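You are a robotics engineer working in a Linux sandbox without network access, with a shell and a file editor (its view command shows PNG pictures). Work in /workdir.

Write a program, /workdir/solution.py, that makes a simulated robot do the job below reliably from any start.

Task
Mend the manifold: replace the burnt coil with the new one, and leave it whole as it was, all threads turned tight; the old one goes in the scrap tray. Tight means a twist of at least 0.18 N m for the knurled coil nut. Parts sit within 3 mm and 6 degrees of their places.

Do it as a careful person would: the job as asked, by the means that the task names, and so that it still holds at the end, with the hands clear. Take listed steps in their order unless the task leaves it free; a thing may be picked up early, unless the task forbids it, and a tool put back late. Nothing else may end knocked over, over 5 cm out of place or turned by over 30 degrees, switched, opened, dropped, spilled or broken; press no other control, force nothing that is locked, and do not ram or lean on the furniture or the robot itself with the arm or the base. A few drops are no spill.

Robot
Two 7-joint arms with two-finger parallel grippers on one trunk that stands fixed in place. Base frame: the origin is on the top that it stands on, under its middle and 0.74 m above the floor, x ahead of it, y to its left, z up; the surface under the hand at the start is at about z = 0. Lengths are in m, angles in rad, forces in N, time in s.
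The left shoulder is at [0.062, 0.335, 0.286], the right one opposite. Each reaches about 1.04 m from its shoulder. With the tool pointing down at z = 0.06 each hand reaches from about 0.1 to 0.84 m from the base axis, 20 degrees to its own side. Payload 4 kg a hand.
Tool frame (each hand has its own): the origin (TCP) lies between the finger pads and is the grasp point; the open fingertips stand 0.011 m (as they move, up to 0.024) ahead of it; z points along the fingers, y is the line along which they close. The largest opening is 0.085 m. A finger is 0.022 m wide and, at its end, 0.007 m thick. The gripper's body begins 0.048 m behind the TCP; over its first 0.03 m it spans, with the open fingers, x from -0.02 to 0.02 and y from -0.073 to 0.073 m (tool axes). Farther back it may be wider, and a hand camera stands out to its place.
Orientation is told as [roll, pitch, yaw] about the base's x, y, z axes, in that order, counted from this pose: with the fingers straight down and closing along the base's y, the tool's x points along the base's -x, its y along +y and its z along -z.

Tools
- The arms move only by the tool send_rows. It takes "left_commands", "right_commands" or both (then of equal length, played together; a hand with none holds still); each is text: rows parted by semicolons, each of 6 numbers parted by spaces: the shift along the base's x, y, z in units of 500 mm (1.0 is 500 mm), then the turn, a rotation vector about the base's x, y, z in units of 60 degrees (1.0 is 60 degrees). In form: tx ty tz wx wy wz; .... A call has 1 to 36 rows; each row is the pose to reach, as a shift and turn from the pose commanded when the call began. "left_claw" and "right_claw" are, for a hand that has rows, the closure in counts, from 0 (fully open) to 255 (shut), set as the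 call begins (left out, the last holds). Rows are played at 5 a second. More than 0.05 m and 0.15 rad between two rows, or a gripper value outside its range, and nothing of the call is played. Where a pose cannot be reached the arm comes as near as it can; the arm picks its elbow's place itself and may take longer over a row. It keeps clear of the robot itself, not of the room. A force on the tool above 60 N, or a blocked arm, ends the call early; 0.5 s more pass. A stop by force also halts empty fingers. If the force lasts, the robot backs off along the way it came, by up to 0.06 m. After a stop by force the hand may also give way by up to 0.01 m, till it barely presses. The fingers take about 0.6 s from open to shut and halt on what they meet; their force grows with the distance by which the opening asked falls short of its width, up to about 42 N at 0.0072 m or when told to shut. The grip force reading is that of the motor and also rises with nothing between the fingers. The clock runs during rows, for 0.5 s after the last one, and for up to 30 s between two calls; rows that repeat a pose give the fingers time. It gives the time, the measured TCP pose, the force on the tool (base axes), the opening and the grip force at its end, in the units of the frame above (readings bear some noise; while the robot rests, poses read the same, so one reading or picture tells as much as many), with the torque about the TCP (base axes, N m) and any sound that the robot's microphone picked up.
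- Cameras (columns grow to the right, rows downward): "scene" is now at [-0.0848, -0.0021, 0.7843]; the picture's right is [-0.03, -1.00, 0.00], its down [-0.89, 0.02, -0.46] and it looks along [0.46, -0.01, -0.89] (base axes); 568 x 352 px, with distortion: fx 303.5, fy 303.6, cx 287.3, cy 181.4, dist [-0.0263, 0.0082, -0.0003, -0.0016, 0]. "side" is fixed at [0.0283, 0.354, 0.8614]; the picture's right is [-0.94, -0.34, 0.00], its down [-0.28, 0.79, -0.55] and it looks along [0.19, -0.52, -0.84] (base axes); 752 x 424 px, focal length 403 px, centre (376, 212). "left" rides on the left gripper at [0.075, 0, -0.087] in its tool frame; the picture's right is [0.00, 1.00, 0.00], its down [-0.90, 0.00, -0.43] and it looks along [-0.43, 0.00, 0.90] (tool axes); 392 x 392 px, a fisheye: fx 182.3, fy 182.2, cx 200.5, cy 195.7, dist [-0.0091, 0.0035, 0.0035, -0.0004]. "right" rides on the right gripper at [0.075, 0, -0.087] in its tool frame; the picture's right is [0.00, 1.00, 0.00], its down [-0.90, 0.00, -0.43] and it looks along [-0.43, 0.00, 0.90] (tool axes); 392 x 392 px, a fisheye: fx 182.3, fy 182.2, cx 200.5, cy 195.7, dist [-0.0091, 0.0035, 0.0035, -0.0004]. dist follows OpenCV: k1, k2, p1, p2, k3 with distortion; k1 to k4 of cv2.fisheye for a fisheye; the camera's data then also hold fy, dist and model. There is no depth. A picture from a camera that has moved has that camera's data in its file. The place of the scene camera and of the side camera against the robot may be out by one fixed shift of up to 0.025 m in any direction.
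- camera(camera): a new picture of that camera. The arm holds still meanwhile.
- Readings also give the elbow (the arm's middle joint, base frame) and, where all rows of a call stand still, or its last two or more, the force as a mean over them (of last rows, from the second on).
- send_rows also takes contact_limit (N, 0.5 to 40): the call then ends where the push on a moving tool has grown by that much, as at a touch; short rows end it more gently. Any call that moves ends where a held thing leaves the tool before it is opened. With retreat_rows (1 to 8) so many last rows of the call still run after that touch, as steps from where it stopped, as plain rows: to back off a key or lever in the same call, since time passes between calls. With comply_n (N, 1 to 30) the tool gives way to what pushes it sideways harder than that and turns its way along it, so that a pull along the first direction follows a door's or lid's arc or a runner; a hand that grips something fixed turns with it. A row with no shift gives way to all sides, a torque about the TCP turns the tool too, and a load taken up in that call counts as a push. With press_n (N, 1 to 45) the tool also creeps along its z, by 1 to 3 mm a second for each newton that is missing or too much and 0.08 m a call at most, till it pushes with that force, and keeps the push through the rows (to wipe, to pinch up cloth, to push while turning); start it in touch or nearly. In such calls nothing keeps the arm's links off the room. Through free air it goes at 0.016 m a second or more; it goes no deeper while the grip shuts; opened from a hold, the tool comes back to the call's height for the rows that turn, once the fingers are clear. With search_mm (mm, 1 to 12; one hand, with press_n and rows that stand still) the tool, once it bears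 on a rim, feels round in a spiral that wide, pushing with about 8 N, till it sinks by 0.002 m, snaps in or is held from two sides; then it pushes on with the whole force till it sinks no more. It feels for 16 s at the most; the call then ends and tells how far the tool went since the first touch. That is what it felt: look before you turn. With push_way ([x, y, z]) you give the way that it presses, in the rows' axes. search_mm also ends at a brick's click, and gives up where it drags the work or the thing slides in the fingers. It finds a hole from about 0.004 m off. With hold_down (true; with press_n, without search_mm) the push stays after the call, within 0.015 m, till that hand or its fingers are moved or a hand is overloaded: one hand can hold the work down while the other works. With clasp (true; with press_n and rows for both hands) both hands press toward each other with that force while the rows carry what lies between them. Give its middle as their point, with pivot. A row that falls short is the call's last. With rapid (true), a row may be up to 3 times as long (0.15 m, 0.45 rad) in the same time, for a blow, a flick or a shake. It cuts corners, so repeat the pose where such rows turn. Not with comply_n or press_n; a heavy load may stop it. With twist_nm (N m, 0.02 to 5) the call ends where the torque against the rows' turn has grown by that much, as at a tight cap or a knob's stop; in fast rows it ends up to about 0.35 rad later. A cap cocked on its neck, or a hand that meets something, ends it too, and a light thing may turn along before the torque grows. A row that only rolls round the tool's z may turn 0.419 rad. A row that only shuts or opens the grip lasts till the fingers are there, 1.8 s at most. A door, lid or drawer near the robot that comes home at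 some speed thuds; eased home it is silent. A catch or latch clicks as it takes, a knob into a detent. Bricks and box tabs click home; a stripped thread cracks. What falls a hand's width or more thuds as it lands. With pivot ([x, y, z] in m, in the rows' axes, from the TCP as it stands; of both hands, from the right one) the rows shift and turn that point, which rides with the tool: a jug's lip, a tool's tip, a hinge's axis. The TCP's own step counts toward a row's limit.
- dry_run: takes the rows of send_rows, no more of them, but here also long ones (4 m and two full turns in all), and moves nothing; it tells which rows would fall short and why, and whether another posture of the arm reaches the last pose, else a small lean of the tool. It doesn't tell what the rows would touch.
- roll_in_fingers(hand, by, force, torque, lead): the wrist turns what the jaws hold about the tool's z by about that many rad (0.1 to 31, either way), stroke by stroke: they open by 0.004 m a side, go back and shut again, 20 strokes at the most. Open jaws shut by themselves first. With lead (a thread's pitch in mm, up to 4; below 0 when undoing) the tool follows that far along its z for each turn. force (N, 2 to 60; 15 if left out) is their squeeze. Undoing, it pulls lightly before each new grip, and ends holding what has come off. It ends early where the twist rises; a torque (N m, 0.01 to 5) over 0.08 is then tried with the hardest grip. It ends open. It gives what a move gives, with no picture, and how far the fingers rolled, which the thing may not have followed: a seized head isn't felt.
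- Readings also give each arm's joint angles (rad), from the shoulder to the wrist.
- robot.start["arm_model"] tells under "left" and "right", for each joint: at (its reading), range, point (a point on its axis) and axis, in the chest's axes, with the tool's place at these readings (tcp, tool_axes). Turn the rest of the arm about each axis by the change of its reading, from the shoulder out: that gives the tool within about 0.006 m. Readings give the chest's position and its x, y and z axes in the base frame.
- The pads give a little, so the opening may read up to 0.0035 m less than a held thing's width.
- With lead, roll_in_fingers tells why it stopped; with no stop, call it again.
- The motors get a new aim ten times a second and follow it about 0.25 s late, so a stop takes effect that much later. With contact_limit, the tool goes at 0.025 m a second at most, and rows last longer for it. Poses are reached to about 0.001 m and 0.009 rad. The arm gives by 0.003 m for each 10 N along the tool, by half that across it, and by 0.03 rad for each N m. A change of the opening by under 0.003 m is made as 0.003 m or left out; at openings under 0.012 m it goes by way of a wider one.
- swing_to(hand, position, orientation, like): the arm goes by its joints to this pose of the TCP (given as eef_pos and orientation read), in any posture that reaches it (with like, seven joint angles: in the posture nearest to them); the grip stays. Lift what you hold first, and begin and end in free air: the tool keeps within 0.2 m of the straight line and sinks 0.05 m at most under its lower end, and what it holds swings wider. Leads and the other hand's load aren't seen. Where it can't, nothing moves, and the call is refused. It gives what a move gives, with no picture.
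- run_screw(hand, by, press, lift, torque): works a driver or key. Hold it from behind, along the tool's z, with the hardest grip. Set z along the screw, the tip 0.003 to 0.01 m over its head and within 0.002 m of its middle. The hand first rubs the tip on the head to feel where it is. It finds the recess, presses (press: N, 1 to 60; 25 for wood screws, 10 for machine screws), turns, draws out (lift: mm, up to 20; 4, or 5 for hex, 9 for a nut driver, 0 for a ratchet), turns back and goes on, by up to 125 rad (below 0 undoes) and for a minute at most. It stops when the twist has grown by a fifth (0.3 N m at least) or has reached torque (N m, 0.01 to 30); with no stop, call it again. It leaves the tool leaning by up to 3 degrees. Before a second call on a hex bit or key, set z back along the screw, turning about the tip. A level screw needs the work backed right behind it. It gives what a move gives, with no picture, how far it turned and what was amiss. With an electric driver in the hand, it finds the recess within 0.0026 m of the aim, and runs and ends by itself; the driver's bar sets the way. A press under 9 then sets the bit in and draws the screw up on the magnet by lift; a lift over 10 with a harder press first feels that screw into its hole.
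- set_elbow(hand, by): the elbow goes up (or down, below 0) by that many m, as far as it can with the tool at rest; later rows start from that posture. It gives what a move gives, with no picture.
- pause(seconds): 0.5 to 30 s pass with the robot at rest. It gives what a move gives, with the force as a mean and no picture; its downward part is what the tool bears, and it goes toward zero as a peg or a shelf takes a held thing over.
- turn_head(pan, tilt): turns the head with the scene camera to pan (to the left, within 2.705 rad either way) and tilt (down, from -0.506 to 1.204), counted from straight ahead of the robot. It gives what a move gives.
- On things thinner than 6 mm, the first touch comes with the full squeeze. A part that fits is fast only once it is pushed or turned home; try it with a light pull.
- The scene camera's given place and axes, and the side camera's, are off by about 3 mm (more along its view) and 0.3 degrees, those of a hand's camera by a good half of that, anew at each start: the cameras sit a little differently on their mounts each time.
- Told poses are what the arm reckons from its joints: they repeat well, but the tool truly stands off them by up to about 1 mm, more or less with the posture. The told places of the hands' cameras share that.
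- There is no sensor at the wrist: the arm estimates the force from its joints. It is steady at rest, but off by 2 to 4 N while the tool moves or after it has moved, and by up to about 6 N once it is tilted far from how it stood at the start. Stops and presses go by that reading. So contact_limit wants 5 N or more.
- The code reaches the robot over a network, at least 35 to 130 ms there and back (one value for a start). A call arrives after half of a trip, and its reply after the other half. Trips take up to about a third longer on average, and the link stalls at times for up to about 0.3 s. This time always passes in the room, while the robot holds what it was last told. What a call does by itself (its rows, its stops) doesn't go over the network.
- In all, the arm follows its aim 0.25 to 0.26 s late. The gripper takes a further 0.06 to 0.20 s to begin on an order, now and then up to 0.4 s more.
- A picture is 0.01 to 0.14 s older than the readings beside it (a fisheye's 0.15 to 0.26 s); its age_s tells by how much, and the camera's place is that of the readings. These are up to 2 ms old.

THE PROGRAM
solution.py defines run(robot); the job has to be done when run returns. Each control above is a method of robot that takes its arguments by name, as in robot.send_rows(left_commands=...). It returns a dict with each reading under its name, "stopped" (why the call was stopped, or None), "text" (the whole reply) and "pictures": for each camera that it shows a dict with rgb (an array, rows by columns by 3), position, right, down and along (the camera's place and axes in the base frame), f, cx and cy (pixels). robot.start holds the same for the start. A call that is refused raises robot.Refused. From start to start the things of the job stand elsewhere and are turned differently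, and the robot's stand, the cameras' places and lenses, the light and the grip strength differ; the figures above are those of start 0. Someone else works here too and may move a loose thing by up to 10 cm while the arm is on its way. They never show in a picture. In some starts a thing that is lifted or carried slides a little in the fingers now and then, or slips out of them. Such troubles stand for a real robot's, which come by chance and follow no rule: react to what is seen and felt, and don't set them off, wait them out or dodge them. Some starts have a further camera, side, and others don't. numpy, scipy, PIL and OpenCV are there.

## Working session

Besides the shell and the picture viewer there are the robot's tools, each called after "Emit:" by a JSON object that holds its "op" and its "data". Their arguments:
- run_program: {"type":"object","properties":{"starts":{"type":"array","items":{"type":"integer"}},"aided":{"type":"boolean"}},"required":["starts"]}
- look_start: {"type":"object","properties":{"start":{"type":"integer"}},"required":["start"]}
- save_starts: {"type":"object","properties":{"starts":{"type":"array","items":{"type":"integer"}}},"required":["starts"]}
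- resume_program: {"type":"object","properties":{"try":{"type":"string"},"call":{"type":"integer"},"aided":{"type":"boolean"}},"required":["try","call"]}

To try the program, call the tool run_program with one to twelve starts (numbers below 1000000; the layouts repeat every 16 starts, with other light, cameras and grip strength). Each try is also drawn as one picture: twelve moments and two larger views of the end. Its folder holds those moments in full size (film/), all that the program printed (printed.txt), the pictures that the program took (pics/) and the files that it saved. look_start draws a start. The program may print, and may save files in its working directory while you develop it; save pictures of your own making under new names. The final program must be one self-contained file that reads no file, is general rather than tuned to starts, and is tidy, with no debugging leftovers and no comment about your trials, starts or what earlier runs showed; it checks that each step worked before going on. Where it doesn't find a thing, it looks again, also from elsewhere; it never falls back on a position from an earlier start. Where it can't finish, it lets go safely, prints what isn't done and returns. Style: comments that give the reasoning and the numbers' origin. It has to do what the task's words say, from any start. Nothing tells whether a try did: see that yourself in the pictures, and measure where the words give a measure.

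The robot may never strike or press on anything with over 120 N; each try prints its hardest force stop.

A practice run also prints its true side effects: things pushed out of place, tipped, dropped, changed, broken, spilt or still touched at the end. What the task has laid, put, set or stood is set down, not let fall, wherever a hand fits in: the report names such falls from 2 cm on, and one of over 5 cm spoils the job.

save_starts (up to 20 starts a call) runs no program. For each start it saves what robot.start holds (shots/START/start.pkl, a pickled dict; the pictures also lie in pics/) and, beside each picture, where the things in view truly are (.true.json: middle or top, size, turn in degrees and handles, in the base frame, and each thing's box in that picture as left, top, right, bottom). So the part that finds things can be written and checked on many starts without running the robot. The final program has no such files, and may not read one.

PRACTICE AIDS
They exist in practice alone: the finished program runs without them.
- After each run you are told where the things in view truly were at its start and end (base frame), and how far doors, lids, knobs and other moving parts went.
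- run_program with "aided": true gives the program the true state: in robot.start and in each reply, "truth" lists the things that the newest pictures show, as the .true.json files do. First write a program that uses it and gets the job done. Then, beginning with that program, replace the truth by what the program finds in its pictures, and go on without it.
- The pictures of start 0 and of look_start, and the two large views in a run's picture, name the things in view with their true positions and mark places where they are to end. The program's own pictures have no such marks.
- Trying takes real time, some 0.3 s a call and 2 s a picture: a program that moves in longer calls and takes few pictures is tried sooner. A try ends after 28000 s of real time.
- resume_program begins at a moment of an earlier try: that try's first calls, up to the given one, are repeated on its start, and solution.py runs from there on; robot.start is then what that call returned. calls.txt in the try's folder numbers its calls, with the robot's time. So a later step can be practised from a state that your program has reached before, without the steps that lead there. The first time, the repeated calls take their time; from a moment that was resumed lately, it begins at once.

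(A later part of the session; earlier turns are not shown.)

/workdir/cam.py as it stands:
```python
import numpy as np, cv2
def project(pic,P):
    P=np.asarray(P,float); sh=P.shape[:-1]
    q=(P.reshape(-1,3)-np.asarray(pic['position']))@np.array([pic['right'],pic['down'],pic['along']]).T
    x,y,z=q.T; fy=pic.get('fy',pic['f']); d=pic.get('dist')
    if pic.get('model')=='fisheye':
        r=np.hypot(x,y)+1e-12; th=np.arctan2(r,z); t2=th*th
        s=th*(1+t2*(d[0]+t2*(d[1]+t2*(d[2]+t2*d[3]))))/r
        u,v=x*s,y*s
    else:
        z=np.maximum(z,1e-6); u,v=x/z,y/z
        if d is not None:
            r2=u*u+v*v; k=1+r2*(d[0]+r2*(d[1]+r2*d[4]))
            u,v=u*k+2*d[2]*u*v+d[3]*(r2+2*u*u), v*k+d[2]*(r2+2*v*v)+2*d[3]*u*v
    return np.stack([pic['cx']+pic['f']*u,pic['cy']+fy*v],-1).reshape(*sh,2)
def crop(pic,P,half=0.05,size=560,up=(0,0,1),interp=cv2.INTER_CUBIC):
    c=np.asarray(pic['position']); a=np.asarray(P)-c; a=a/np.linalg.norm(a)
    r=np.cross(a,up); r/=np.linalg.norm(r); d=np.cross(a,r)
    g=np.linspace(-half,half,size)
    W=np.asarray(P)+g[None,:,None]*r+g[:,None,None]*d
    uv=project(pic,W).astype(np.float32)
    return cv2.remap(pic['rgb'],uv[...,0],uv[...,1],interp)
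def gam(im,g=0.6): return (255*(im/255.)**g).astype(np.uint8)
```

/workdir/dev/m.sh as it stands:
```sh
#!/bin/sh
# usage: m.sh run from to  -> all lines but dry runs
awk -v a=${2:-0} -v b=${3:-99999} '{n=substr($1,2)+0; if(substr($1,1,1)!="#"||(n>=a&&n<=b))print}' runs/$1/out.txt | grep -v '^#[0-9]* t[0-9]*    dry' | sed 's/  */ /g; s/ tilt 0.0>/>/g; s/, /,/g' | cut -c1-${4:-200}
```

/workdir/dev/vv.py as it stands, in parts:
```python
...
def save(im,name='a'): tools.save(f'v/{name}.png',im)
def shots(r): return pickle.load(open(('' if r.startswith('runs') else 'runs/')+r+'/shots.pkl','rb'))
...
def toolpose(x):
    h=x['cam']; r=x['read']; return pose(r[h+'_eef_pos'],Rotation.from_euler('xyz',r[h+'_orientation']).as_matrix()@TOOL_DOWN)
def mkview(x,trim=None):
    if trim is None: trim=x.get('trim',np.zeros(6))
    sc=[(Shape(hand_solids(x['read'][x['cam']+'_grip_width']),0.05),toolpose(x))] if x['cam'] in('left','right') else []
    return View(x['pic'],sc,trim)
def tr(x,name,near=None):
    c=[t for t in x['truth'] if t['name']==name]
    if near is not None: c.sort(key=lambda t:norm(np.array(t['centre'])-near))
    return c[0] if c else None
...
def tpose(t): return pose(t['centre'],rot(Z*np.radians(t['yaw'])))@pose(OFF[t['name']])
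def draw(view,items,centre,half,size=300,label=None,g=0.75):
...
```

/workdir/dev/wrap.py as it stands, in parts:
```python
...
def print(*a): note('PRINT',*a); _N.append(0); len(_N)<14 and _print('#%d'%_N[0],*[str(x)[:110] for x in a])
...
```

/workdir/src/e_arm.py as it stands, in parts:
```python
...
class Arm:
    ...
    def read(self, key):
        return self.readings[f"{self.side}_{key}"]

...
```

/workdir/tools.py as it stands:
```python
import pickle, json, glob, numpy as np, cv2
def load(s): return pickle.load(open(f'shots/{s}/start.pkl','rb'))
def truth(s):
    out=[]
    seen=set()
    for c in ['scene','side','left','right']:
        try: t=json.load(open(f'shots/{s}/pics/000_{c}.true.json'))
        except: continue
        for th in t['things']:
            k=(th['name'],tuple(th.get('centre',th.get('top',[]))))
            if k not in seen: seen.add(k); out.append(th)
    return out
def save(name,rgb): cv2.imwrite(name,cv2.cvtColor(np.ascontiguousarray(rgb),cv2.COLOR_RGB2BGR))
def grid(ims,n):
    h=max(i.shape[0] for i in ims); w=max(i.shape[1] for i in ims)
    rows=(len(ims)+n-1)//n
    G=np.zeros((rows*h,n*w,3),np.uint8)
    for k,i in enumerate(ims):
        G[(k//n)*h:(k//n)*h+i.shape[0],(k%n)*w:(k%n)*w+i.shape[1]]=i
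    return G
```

```bash
cd /workdir && cat > dev/t9.py <<'E'
exec(open('dev/vv.py').read())
S=shots('026_start14'); ims=[]
for x in S:
    if x['n'] in (243,249,272,278):
        t=tr(x,'new coil'); T=inv(toolpose(x))@tpose(t); print(x['n'],t['centre'],t['yaw'],t['tilt'],(T[:3,3]*1e3).round(1),toolpose(x)[:3,3])
        if x['n'] in (249,278): ims.append(draw(mkview(x),[],np.array(t['centre']),0.06,350))
save(np.hstack(ims))
E
python3 dev/t9.py; sh dev/m.sh 026_start14 244 252 215 | grep  'send'; sh dev/m.sh 026_start14 273 278 215 | grep  'send'
```

```text
243 [0.15, 0.05, 0.018] -100.0 0 [ 0.5 -0.7 63.9] [0.1516 0.0493 0.0819]
249 [0.231, -0.297, 0.12] -98.0 2 [ 0.3 -0.2 30.5] [ 0.2326 -0.2982  0.1505]
272 [0.345, -0.066, 0.018] -98.0 0 [-0.1 -0.4 62.9] [ 0.347  -0.0667  0.0809]
278 [0.233, -0.311, 0.116] -99.0 2 [-0.8  0.5 34.8] [ 0.2357 -0.3119  0.1508]
#244 t596 send_ l 2 {'contact_limit': 10} [0.1513,0.0504,0.0362] [0.0,-0.0,2.96] F [-2.1,-0.2,-1.0] Tz 0.11 w 0.0491 q3 -0.2 
#245 t597 send_ l 3 {'left_claw': 255} [0.1519,0.0497,0.0365] [0.0,0.0,2.97] F [0.5,2.2,-2.4] Tz -0.02 w 0.0327 q3 -0.2 
#246 t598 send_ l 3 {'contact_limit': 15.0} [0.1518,0.0493,0.0485] [0.0,0.0,2.97] F [-2.1,1.5,-0.7] Tz -0.25 w 0.0327 q3 -0.2 
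#247 t602 send_ l 12 [0.2327,-0.2982,0.1504] [-0.03,0.0,3.01] F [1.9,13.1,-3.8] Tz -0.07 w 0.0327 q3 -0.2 
#250 t605 send_ l 3 {'contact_limit': 15.0} [0.2307,-0.3049,0.166] [0.0,0.0,3.0] F [-0.9,0.1,-0.9] Tz -0.21 w 0.0327 q3 -0.2 
#251 t608 send_ l 12 [0.3479,-0.0656,0.0814] [0.0,0.0,3.0] F [-0.4,0.0,-1.1] Tz -0.07 w 0.0327 q3 -0.3 
#252 t610 send_ l 1 {'contact_limit': 8} [0.3467,-0.0657,0.0488] [0.0,0.0,3.0] F [-0.6,2.4,1.8] Tz -0.08 w 0.0327 q3 -0.3 
#273 t644 send_ l 2 {'contact_limit': 10} [0.3471,-0.0658,0.0359] [0.0,0.0,3.0] F [-0.8,0.2,1.1] Tz 0.01 w 0.0491 q3 -0.1 
#274 t645 send_ l 3 {'left_claw': 255} [0.3473,-0.066,0.0364] [0.0,0.0,3.0] F [-1.2,1.5,0.1] Tz -0.06 w 0.0327 q3 -0.1 
#275 t646 send_ l 3 {'contact_limit': 15.0} [0.3476,-0.0665,0.049] [0.0,0.0,3.0] F [0.0,1.5,-1.2] Tz -0.28 w 0.0327 q3 -0.1 
#276 t650 send_ l 15 [0.2357,-0.3119,0.1507] [-0.03,0.0,2.98] F [2.1,13.0,-1.4] Tz -0.24 w 0.0327 q3 -0.1 
```

View /workdir/v/a.png

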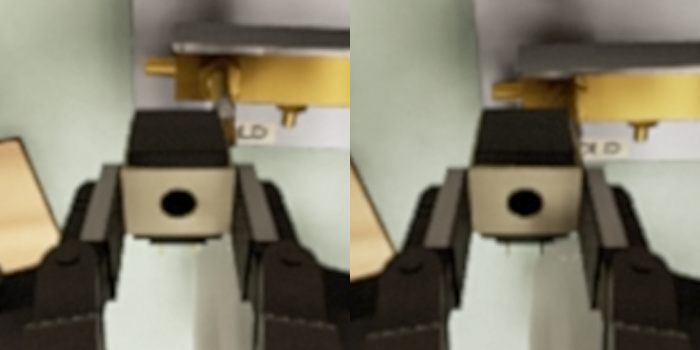

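```bash
cd /workdir; ls; wc -l src/*; cat build.sh; cat src/a_head.py src/b_models.py
```

```text
build.sh
cam.py
dev
pics
runs
shots
show.py
solution.py
src
src_v1
src_v2
start0
tools.py
v
   81 src/a_head.py
  157 src/b_models.py
  255 src/c_vision.py
  190 src/d_things.py
  171 src/e_arm.py
  651 src/f_job.py
 1505 total
#!/bin/sh
cd /workdir; cat src/*.py > solution.py
[ "$1" = final ] || cat dev/wrap.py $2 >> solution.py
python3 -c "import solution" && wc -l solution.py
import functools
import itertools
import re
from collections import namedtuple

import cv2
import numpy as np
from numpy.linalg import inv, norm
from scipy import ndimage
from scipy.spatial.transform import Rotation

# ---------------------------------------------------------------- geometry
# Poses are 4 x 4 matrices in the base frame.

MM = 1e-3
X, Y, Z = np.eye(3)
TOOL_DOWN = np.diag([-1.0, 1.0, -1.0])  # the tool's axes at roll = pitch = yaw = 0


def rot(vector):
    return Rotation.from_rotvec(vector).as_matrix()


def rotvec(matrix):
    return Rotation.from_matrix(matrix).as_rotvec()


def wrap(angle):
    return (angle + np.pi) % (2 * np.pi) - np.pi


def heading(angle):
    return np.array([np.cos(angle), np.sin(angle), 0.0])


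def pose(place=(0, 0, 0), axes=np.eye(3)):
    matrix = np.eye(4)
    matrix[:3, :3], matrix[:3, 3] = axes, place
    return matrix


def placed(at, points):
    return points @ at[:3, :3].T + at[:3, 3]


def shifted(at, by):
    return pose(by) @ at


def turned(at, by):
    """The pose turned about its own origin by a rotation vector in base axes."""
    return pose(at[:3, 3], rot(by) @ at[:3, :3])


def swung(at, place, angle):
    """The pose turned about the vertical through a place."""
    return pose(place, rot(Z * angle)) @ shifted(at, -place)


def apart(a, b):
    """Distance and angle between two poses."""
    return norm(a[:3, 3] - b[:3, 3]), norm(rotvec(a[:3, :3] @ b[:3, :3].T))


def righting(axis):
    """The smallest turn that makes `axis` point up."""
    about = np.cross(axis, Z)
    return about / max(norm(about), 1e-9) * np.arctan2(norm(about), axis[2])


def tool(place, yaw, lean=(0, 0, 0)):
    """A tool pose: fingers down, turned by `yaw`, then tipped by the rotation vector `lean`."""
    return pose(place, rot(lean) @ rot(Z * yaw) @ TOOL_DOWN)


def yaw_and_lean(at):
    lean = -righting(-at[:3, 2])
    level = rot(-lean) @ at[:3, :3] @ TOOL_DOWN
    return np.arctan2(level[1, 0], level[0, 0]), lean


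# ---------------------------------------------------------------- shapes
# Sizes are in mm, measured in close pictures of the things.


class Solid:
    """A convex prism: a polygon across `axis`, drawn out over `span`."""

    def __init__(self, polygon, axis, span, paint, smooth=False):
        def spatial(flat, along):
            return np.roll(np.column_stack([np.full(len(flat), along), flat]), axis, 1)

        polygon = np.array(polygon, float)
        low, high = (spatial(polygon, end) * MM for end in span)
        step = np.roll(polygon, -1, 0) - polygon
        sides = spatial(step[:, ::-1] * [1, -1] / norm(step, axis=1)[:, None], 0.0)
        cap = np.eye(3)[axis]
        self.paint = paint
        self.corners = np.vstack([low, high])
        self.normals = np.vstack([sides, -cap, cap])
        self.offsets = (self.normals @ self.corners.T).max(1)
        # An edge is its two ends and, on a round side, the two faces that meet in it:
        # there it shows only where it is the outline.
        self.edges = []
        for i in range(len(polygon)):
            faces = (sides[i - 1], sides[i]) if smooth else (0 * cap, 0 * cap)
            self.edges += [(low[i], high[i], *faces)]
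            self.edges += [(ring[i - 1], ring[i], 0 * cap, 0 * cap) for ring in (low, high)]


def box(x, y, z, paint=None):
    (x0, x1), (y0, y1) = sorted(x), sorted(y)
    return Solid([(x0, y0), (x1, y0), (x1, y1), (x0, y1)], 2, sorted(z), paint)


def rod(middle, radius, axis, span, paint=None):
    angles = np.arange(16) * np.pi / 8
    ring = radius * 1.01 * np.column_stack([np.cos(angles), np.sin(angles)])  # 1.01: same area
    return Solid(middle + ring, axis, sorted(span), paint, smooth=True)


def both(half, middle=0.0):
    return middle - half, middle + half


class Shape:
    """Solids that move together, with points along their edges for matching pictures."""

    def __init__(self, solids, spacing=1.5 * MM):
        self.solids, self.paints = solids, [s.paint for s in solids]
        self.corners = np.vstack([s.corners for s in solids])
        self.normals = np.vstack([s.normals for s in solids])
        # Shrunk by a hair, so that no solid hides its own edges.
        self.offsets = np.concatenate([s.offsets for s in solids]) - 0.02 * MM
        self.first = np.cumsum([0] + [len(s.normals) for s in solids[:-1]])
        rows = []
        for a, b, *faces in (edge for s in solids for edge in s.edges):
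            count = round(norm(b - a) / spacing)
            rows += [(a + (b - a) * (k + 0.5) / count, (b - a) / count, *faces) for k in range(count)]
        self.points, self.steps, *self.faces = np.array(rows).transpose(1, 0, 2)

    def cast(self, at, eye, targets):
        """Where the rays from `eye` first meet the shape (1 is at the target), and in which solid."""
        rate = (targets - eye) @ at[:3, :3] @ self.normals.T + 1e-12
        way = (self.offsets - self.normals @ placed(inv(at), eye)) / rate
        enter = np.maximum.reduceat(np.where(rate < 0, way, 0), self.first, -1)
        leave = np.minimum.reduceat(np.where(rate > 0, way, np.inf), self.first, -1)
        enter[enter >= leave] = np.inf
        return enter.min(-1), enter.argmin(-1)

    def distance(self, at, points):
        """How far the points stay outside the shape, at the least."""
        points = placed(inv(at), points)
        near = np.all((points > self.corners.min(0) - 0.02) & (points < self.corners.max(0) + 0.02), axis=1)
        return np.maximum.reduceat(points[near] @ self.normals.T - self.offsets, self.first, -1).min(initial=0.02)

    def foot(self, at):
        return placed(at, self.corners)[:, 2].min()


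# The parts have their origin on the bore at half height, z up the stem, y to the manifold's back.
def coil_solids(band, body, x=0.0, z=0.0):
    solids = [box(both(16.5, x), both(12.1), both(17.4, z), band),
              box(both(9.6, x), (-21, -16.8), (z + 1.2, z + 12.1), body)]  # the plug
    for side in (-1, 1):
        solids += [box(both(14.8, x), (side * 12.1, side * 16.8), both(15.1, z), body),
                   box(both(0.5, x + side * 6.1), (-28, -21), (z + 4.4, z + 10.2), "pin"),
                   rod((x, 0), 4.7, 2, (z + side * 17.4, z + side * 17.5), "black")]
    return solids


def nut_solids(x=0.0, z=0.0):
    return [rod((x, 0), 12.8, 2, both(6, z), "white"),
            rod((x, 0), 3.6, 2, (z + 6, z + 6.1), "bore"),
            rod((x, 0), 3.6, 2, (z - 6, z - 6.1), "bore")]


def elbow_solids(x=0.0, z=0.0):
    return [rod((x, 0), 7.8, 2, (z - 9.8, z + 8.7), "green"),
            rod((z + 5.2, x), 3.5, 1, (0, 21.6), "green"),  # the spout
            rod((x, 0), 3.4, 2, (z - 9.8, z - 9.9), "black")]


# The manifold's origin is under its middle. The blue coil's stack is at +x and never changes.
STEM = 42
COIL_SEAT, NUT_SEAT, ELBOW_SEAT, STEM_TOP = 60, 83.7, 103.3, 104


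def manifold_solids():
    return [box(both(88), both(52), (0, 10), "grey"),
            box(both(64), both(13.6), (10, 34.5), "brass"),
            box(both(66), (17.6, 20.9), (10, 53.2), "wall"),
            rod((0, 22), 3.6, 0, both(80.9), "brass"),
            rod((22, 0), 8.3, 1, (-20, 0), "brass"),
            rod((22, 0), 3.2, 1, (-31.3, 0), "brass"),
            rod((-STEM, 0), 4.3, 2, (34.5, 87.4), "wall"),
            rod((-STEM, 0), 2.8, 2, (87.4, STEM_TOP), "brass"),
            *coil_solids("steel", "blue", STEM, COIL_SEAT),
            *nut_solids(STEM, NUT_SEAT), *elbow_solids(STEM, ELBOW_SEAT)]


TRAY_FLOOR = 4


def tray_solids():
    return ([box(both(62), both(52), (0, TRAY_FLOOR), "red")]
            + [box((s * 62, s * 65), both(55), (0, 30), "red") for s in (-1, 1)]
            + [box(both(62), (s * 52, s * 55), (0, 30), "red") for s in (-1, 1)])


def fingertip(opening):
    """How far the fingertips stand ahead of the TCP: they ride on 57 mm links."""
    return np.sqrt(0.0571 ** 2 - (opening / 2 - 0.0049) ** 2) - 0.032


def hand_solids(opening):
    """The gripper in its tool frame: pads, finger backs, links and body."""
    half, tip = opening / 2 / MM, fingertip(opening) / MM
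    solids = [box(both(20), both(45), (-78, -48)), rod((0, 0), 46, 2, (-150, -78))]
    for side in (-1, 1):
        solids += [box(both(11), (side * half, side * (half + 8)), (tip - 40, tip)),
                   box(both(11), (side * (half + 8), side * (half + 17)), (tip - 45, tip - 12)),
                   box(both(20), (side * (half + 2), side * (half / 4 + 62)), (-78, tip - 40))]
    return solids


CAMERA, CAMERA_AXIS = np.array([[0.075, 0, -0.087], [-0.43, 0, 0.9]])  # in the tool's frame


@functools.cache
def hand_outline(opening):
    """Points all over the gripper, its camera and the wrist behind them."""
    body, flange, *fingers = hand_solids(opening)
    camera, wrist = box((40, 100), both(22), (-125, -72)), rod((0, 0), 48, 2, (-360, -150))
    shapes = Shape([body, flange, camera, wrist], 8 * MM), Shape(fingers, 3 * MM)
    return np.vstack([points for shape in shapes for points in (shape.corners, shape.points)])
```

```bash
cd /workdir; cat src/d_things.py src/e_arm.py
```

```text
# ---------------------------------------------------------------- things

FACES = [np.eye(3), rot(X * np.pi)] + [rot(axis * np.pi / 2) for axis in (X, -X, Y, -Y)]
# A part that rests half on an 8 mm board or plate is tipped by about 22 degrees.
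TIPS = [np.eye(3)] + [rot(axis * 0.38) for axis in (X, -X, Y, -Y)]
# Expected errors of a rough pose: shifts, then turns.
LEVEL = np.array([5 * MM, 5 * MM, 2 * MM, 0, 0, 0.1])
FREE = np.array([5 * MM, 5 * MM, 5 * MM, 0.25, 0.25, 0.25])


# A way to hold a part: the tool's pose in the part's frame, the jaws' width on it and how much wider
# they come. With a `home` grip the hand points down the bore, as it must on the stem.
GAP = 0.016
Grip = namedtuple("Grip", "at width home gap", defaults=(False, GAP))


def cheapest_first(choices):
    return [choice for _, choice in sorted(choices, key=lambda entry: entry[0])]


def yaws(count):
    return [rot(Z * angle) for angle in np.arange(count) * 2 * np.pi / count]


def lattice(radius, step, heights=(0.0,)):
    span = np.arange(-radius, radius + step / 2, step)
    return np.array(list(itertools.product(span, span, heights)))


def tilt(at):
    return np.arccos(np.clip(at[2, 2], -1, 1))


def levelled(at):
    """The pose tipped onto the face that is most nearly down."""
    up = at[:3, abs(at[2, :3]).argmax()]
    return turned(at, righting(up * np.sign(up[2])))


class Thing:
    """Something that stands level on the table, with its origin at its foot.

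    It is sought by a patch of one paint: `mark` is that patch's middle and `size` its width, in mm.
    """

    def __init__(self, name, solids, paint, mark, size, spacing=2.5):
        self.name, self.shape = name, Shape(solids, spacing * MM)
        self.paint, self.mark, self.size = paint, np.array(mark) * MM, size * MM
        self.at = None  # its pose, while that is known
        self.sure = False  # whether that pose goes back to a close look
        self.last = np.array([0.2, 0.0, 0.0])  # where it was last; at first, the middle of the reach
        self.leads = []  # rough poses that remain to be looked at closely

    def lose(self):
        if self.at is not None:
            self.last = self.at[:3, 3]
        self.at, self.sure, self.leads = None, False, []

    def attitudes(self):
        return [pose(-yaw @ self.mark, yaw) for yaw in yaws(24)]

    def sightings(self, views, screens, where):
        """Rough poses from distant views: the best matches, and those nearest its last place, first."""
        found = []
        for place in patches(views, self.paint, self.size, self.mark[2], where):
            poses = [shifted(at, place) for at in self.attitudes()]
            at = search(self.shape, poses, lattice(0.03, 0.003), views, screens, keep=1)[0]
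            at = fit(self.shape, at, views, LEVEL, screens, reaches=(2, 1.5, 1))
            total, share = score(self.shape, at, views, screens)
            if share > 0.15:
                found.append((-total * share * np.exp(-norm((at[:3, 3] - self.last)[:2]) / 0.3), at))
        return cheapest_first(found)

    def match(self, guess, views, screens):
        """The best pose within 24 mm and 0.45 rad of the guess, tipped as that is, and its score per unit."""
        poses = [turned(guess, Z * angle) for angle in np.linspace(-0.45, 0.45, 9)]
        near = search(self.shape, poses, lattice(0.024, 0.002), views, screens, keep=1)
        fits = [fit(self.shape, at, views, LEVEL, screens) for at in (guess, *near)]
        at = max(fits, key=lambda at: score(self.shape, at, views, screens)[0])
        return at, score(self.shape, at, views, screens)[1]

    def recognise(self, guess, views, screens):
        """The exact pose from close views, or None if it isn't there."""
        at, share = self.match(guess, views, screens)
        return shifted(at, -Z * at[2, 3]) if share > 0.35 else None


class Part(Thing):
    """A part of the stack on the stem.

    `seat` is the height of its middle there. `spans` are the ways to close the jaws on it:
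    direction, middle and width, the one for the stem first. The fingertips go `reach` beyond
    that middle. All these are in mm. `push` (N) takes it down the stem.
    """

    def __init__(self, name, solids, paint, seat, spans, reach, push, is_round=False):
        self.half = np.ptp(Shape(solids).corners[:, 2]) / 2
        super().__init__(name, solids, paint, (0, 0, self.half / MM), 40, spacing=1.5)
        self.seat, self.push, self.round = seat * MM, push, is_round
        self.mounted = False  # whether it is on the stem
        self.home = False  # whether the hand has pushed, turned or set it where it belongs
        self.grips = []
        for (across, middle, width), sign, angle in itertools.product(spans, (1, -1), np.arange(24) * np.pi / 12):
            ahead = rot(across * angle) @ (Y if across[2] else -Z)
            axes = np.column_stack([np.cross(sign * across, ahead), sign * across, ahead])
            place = np.array(middle) * MM - ahead * (fingertip(width * MM) - reach * MM)
            self.grips.append(Grip(pose(place, axes), width * MM, width == spans[0][2] and not angle))

    def attitudes(self):
        return [pose(axes=yaw @ face) for face in FACES[::2] for yaw in yaws(16)]

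    def recognise(self, guess, views, screens):
        at, share = self.match(guess, views, screens)
        if not self.sure or share < 0.42 or apart(at, guess)[0] > 0.008:
            at = self.tumbled(guess, views, screens)
        # The true parts score 0.35 to 0.9 per unit, knobs and other look-alikes up to 0.25.
        total, share = score(self.shape, at, views, screens)
        return at if share > 0.3 and total > 30 else None

    def tumbled(self, guess, views, screens):
        """The best pose near the guess, whichever way up."""
        shape = self.shape
        poses = [pose(guess[:3, 3], yaw @ tip @ face) for face in FACES for tip in TIPS for yaw in yaws(24)]
        found = search(shape, poses, lattice(0.018, 0.002, np.arange(-0.014, 0.04, 0.002)), views, screens, keep=8)
        fits = [fit(shape, at, views, FREE, screens) for at in (guess, *found)]
        fits += [fit(shape, levelled(at), views, LEVEL, screens, reaches=(2, 1.5, 1, 1)) for at in fits]
        if self.round:  # alike both ways up
            fits = [at @ pose(axes=FACES[1]) if at[2, 2] < 0 else at for at in fits]

        def merit(at):
            # Of poses that look much alike, the level, the upright and the expected one are likelier.
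            shift, turn = apart(at, guess)
            likely = [apart(at, levelled(at))[1] < 1e-3, tilt(at) < 0.5, shift < 0.004 and turn < 0.3]
            return score(shape, at, views, screens)[0] * (1 + 0.06 * sum(likely)) * (shape.foot(at) > -0.005)

        return max(fits, key=merit)


class Room:
    """How high things stand on the table."""

    CLUTTER = 0.04  # for what isn't bare table, nor tall, nor known
    TALL = 0.28  # the leaflet on its stand is 0.265 high

    def __init__(self, things):
        self.things = things
        self.bare = np.zeros(GRID.shape[:2], bool)
        self.tall = np.full(self.bare.shape, self.TALL)

    def survey(self, views):
        self.bare = np.any([bare_table(view) for view in views], 0)
        self.tall[:] = 0
        # Beyond the robot's own columns and the known things, what hides a patch 0.2 m wide counts
        # as tall. The leaflet leans away from the robot, by 1 in 1.6; 1 in 2 leaves a margin.
        unknown = ~self.bare & (GRID[..., 0] > 0.12) & (self.heights(0.016, clutter=False) == 0)
        hidden = cv2.morphologyEx(np.uint8(unknown), cv2.MORPH_OPEN, disc(0.1)) > 0
        rows = np.arange(len(hidden))[:, None]
        depth = (rows - np.maximum.accumulate(np.where(hidden, 0, rows))) * CELL
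        self.tall = np.minimum(2 * depth, self.TALL)

    def screens(self, *without):
        return [(thing.shape, thing.at) for thing in self.things if thing.at is not None and thing not in without]

    def heights(self, margin, without=None, clutter=True):
        heights = np.maximum(self.tall, self.CLUTTER * ~self.bare * clutter)
        for shape, at in self.screens(without):
            for solid in shape.solids:
                corners = placed(at, solid.corners)
                outline = cv2.convexHull(np.int32(np.column_stack(cells(corners)[::-1])))
                block = cv2.fillConvexPoly(np.zeros_like(heights), outline, corners[:, 2].max())
                heights = np.maximum(heights, block)
        return cv2.dilate(heights, disc(margin))

    def space(self, part, at, grip):
        """By how much a hand at that pose clears all but the part, with the jaws open and shut on it."""
        points = np.vstack([hand_outline(round(grip.width + gap, 3)) for gap in (grip.gap, 0)])
        return min([clearance(self.tall, at, points) + 0.004]
                   + [shape.distance(there, placed(at, points)) for shape, there in self.screens(part)])


def cells(points):
    index = np.rint((points - GRID[0, 0]) / CELL).astype(int)
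    return tuple(index[..., k].clip(0, GRID.shape[k] - 1) for k in (0, 1))


def clearance(heights, at, points):
    points = placed(at, points)
    return (points[:, 2] - heights[cells(points)]).min()


# ---------------------------------------------------------------- moving

HOVER = 0.045  # the hand comes in, and backs out, along its own axis by this much


class Setback(Exception):
    """Something went wrong that a fresh look and another try may put right."""


def backed(at, by=HOVER):
    return at @ pose(-Z * by)


def line(stops, step=0.04, turn=0.13):
    """Poses along straight lines through the stops, within a row's limits (0.05 m, 0.15 rad)."""
    poses = []
    for a, b in zip(stops, stops[1:]):
        shift, spin = b[:3, 3] - a[:3, 3], rotvec(b[:3, :3] @ a[:3, :3].T)
        count = int(np.ceil(max(norm(shift) / step, norm(spin) / turn, 1)))
        poses += [turned(shifted(a, shift * t), spin * t) for t in np.arange(1, count + 1) / count]
    return poses


class Arm:
    """One arm. Rows count from the commanded pose, which no reading tells: it is kept in `aim`."""

    # From the arm's model: upper arm, forearm, wrist joint to TCP, and the shoulder's height.
    UPPER, FORE, WRIST, SHOULDER = 0.421, 0.314, 0.31, 0.286
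    # The tool's roll against the arm's plane, short of the last joint's ends.
    ROLL = (0.4, 5.9)

    def __init__(self, robot, side, readings):
        self.robot, self.side, self.readings = robot, side, readings
        self.sign = 1 if side == "left" else -1
        self.base = np.array([0.062, 0.335 * self.sign, 0.0])
        self.aim = self.at
        self.trim = np.zeros(6)
        self.parked = False
        self.hold = None
        self.snapped = False  # whether the last push fit that it heard went in ("snap"), not out ("pop")

    def read(self, key):
        return self.readings[f"{self.side}_{key}"]

    @property
    def at(self):
        return pose(self.read("eef_pos"), Rotation.from_euler("xyz", self.read("orientation")).as_matrix() @ TOOL_DOWN)

    def call(self, name, **arguments):
        reply = getattr(self.robot, name)(**arguments)
        self.readings.update(reply)
        if sound := re.search(r"heard:.*\b(snap|pop)\b", reply["text"]):
            self.snapped = sound[1] == "snap"
        return reply

    def bearing(self, place):
        x, y, _ = np.moveaxis(place - self.base, -1, 0)
        return np.hypot(x, y), np.arctan2(y, x)

    def strain(self, place):
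        """How far a place lies outside the ring that the hand reaches well, pointing down."""
        return np.maximum(0.0, abs(self.bearing(place)[0] - 0.48) - 0.22)

    def wrist(self, at):
        """The wrist's distance, bearing and height from the shoulder, and the tool's roll."""
        place = placed(at, -Z * self.WRIST)
        distance, bearing = self.bearing(place)
        return distance, bearing, place[2] - self.SHOULDER, (yaw_and_lean(at)[0] - bearing) % (2 * np.pi)

    def likely(self, at):
        """A quick first test of reach. Folded to its end, the elbow leaves the wrist 0.243 m from the shoulder."""
        distance, _, height, roll = self.wrist(at)
        return 0.25 < np.hypot(distance, height) < self.UPPER + self.FORE - 0.01 and self.ROLL[0] < roll < self.ROLL[1]

    def arc(self, stops):
        """Poses through the stops that go round the arm's column and keep the roll off its ends."""
        def polar(at):
            _, bearing, _, roll = self.wrist(at)
            return np.array([*self.bearing(at[:3, 3]), at[2, 3], bearing + roll, *yaw_and_lean(at)[1]])

        poses = [stops[0]]
        for a, b in itertools.pairwise(map(polar, stops)):
            count = int(np.ceil(max(norm((b - a) / [0.04, 0.08, 0.04, 0.125, 0.125, 0.125, 1]), 1)))
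            for distance, bearing, height, yaw, *lean in np.linspace(a, b, count + 1)[1:]:
                poses.append(tool(self.base + distance * heading(bearing) + Z * height, yaw, lean))
        return poses

    def rows(self, poses):
        rows, last = [], np.zeros(3)
        for at in poses:
            spin = rotvec(at[:3, :3] @ self.aim[:3, :3].T)
            other = spin * (1 - 2 * np.pi / max(norm(spin), 1e-9))  # the same turn, past half a circle
            last = min(spin, other, key=lambda v: norm(v - last))
            rows.append(" ".join(f"{v:.6f}" for v in (*(at - self.aim)[:3, 3] / 0.5, *last / np.radians(60))))
        return {f"{self.side}_commands": "; ".join(rows)}

    def reachable(self, poses):
        """How many of the poses are reached in turn, by dry run, and whether the last is out of all reach."""
        picks = np.unique(np.linspace(0, len(poses) - 1, 36).astype(int))
        text = self.robot.dry_run(**self.rows([poses[k] for k in picks]))["text"]
        short = re.search(r"row (\d+)", text)
        return picks[int(short[1]) - 1] if short else len(poses), "no clear posture" in text

    def play(self, poses, **options):
        """Follow the poses. Returns whether a touch or twist that was asked for ended that."""
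        for first in range(0, len(poses), 36):
            batch = poses[first:first + 36]
            reply = self.call("send_rows", **self.rows(batch), **options)
            text = reply["text"]
            if "lies on the row's line" in text:
                way = (batch[-1] - self.aim)[:3, 3]
                self.aim = shifted(self.aim, way * ((self.at - self.aim)[:3, 3] @ way) / (way @ way))
            elif reply["stopped"] or "out of reach" in text or "press_n" in options:
                self.aim = self.at
            else:
                self.aim = batch[-1]
            if trouble := re.search("out of reach|the held thing left the tool", text):
                raise Setback(trouble[0])
            if reply["stopped"]:
                if "asked" in reply["stopped"] or "search_mm" in options:
                    return True
                raise Setback(reply["stopped"])
        return False

    def go(self, *stops, step=0.04, **options):
        return self.play(line([self.aim, *stops], step), **options)

    def back_out(self, by=HOVER):
        """Draw the hand back along its own axis, as far as the arm lets it."""
        path = line([self.aim, backed(self.aim, by)], 0.012)
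        self.play(path[:self.reachable(path)[0]])

    def settle(self):
        """Poses are reached to about 1 mm and 0.009 rad; more than that means `aim` has drifted."""
        goal = self.aim
        shift, turn = apart(self.at, goal)
        if shift > 0.0012 or turn > 0.012:
            self.aim = self.at
            self.go(goal)

    def swing(self, distance, bearing):
        """Go high above the table by the joints, which also brings the elbow back to the top."""
        height = 0.42
        rise = height + self.WRIST - self.SHOULDER
        elbow = np.arccos((distance ** 2 + rise ** 2 - self.UPPER ** 2 - self.FORE ** 2) / (2 * self.UPPER * self.FORE))
        shoulder = np.arctan2(distance, rise) - np.arctan2(self.FORE * np.sin(elbow), self.UPPER + self.FORE * np.cos(elbow))
        place = self.base + distance * heading(bearing) + Z * height
        reply = self.call("swing_to", hand=self.side, position=place.tolist(), orientation=[0.0, 0.0, wrap(bearing + np.pi)],
                          like=[-self.sign * bearing, shoulder, 0.0, elbow, 0.0, np.pi - shoulder - elbow, 0.0])
        self.aim = self.at if reply["stopped"] else tool(place, bearing + np.pi)
        if reply["stopped"]:
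            raise Setback(reply["stopped"])

    def raise_elbow(self):
        self.call("set_elbow", hand=self.side, by=0.3)

    def grip(self, opening):
        counts = int(round(np.clip(1 - opening / 0.085, 0, 1) * 255))
        self.play([self.aim] * 3, **{f"{self.side}_claw": counts})

    def look(self):
        self.call("pause", seconds=0.7)  # pictures lag the readings, and the hand takes a moment to rest
        picture = self.robot.camera(camera=self.side)["pictures"][self.side]
        return View(picture, [(Shape(hand_solids(self.read("grip_width")), 0.05), self.at)], self.trim)

    def outline(self):
        """Points all over the hand and what it holds, in the tool's frame."""
        points = hand_outline(round(self.read("grip_width"), 3))
        return np.vstack([points, placed(self.hold.at, self.hold.part.shape.corners)]) if self.hold else points
```

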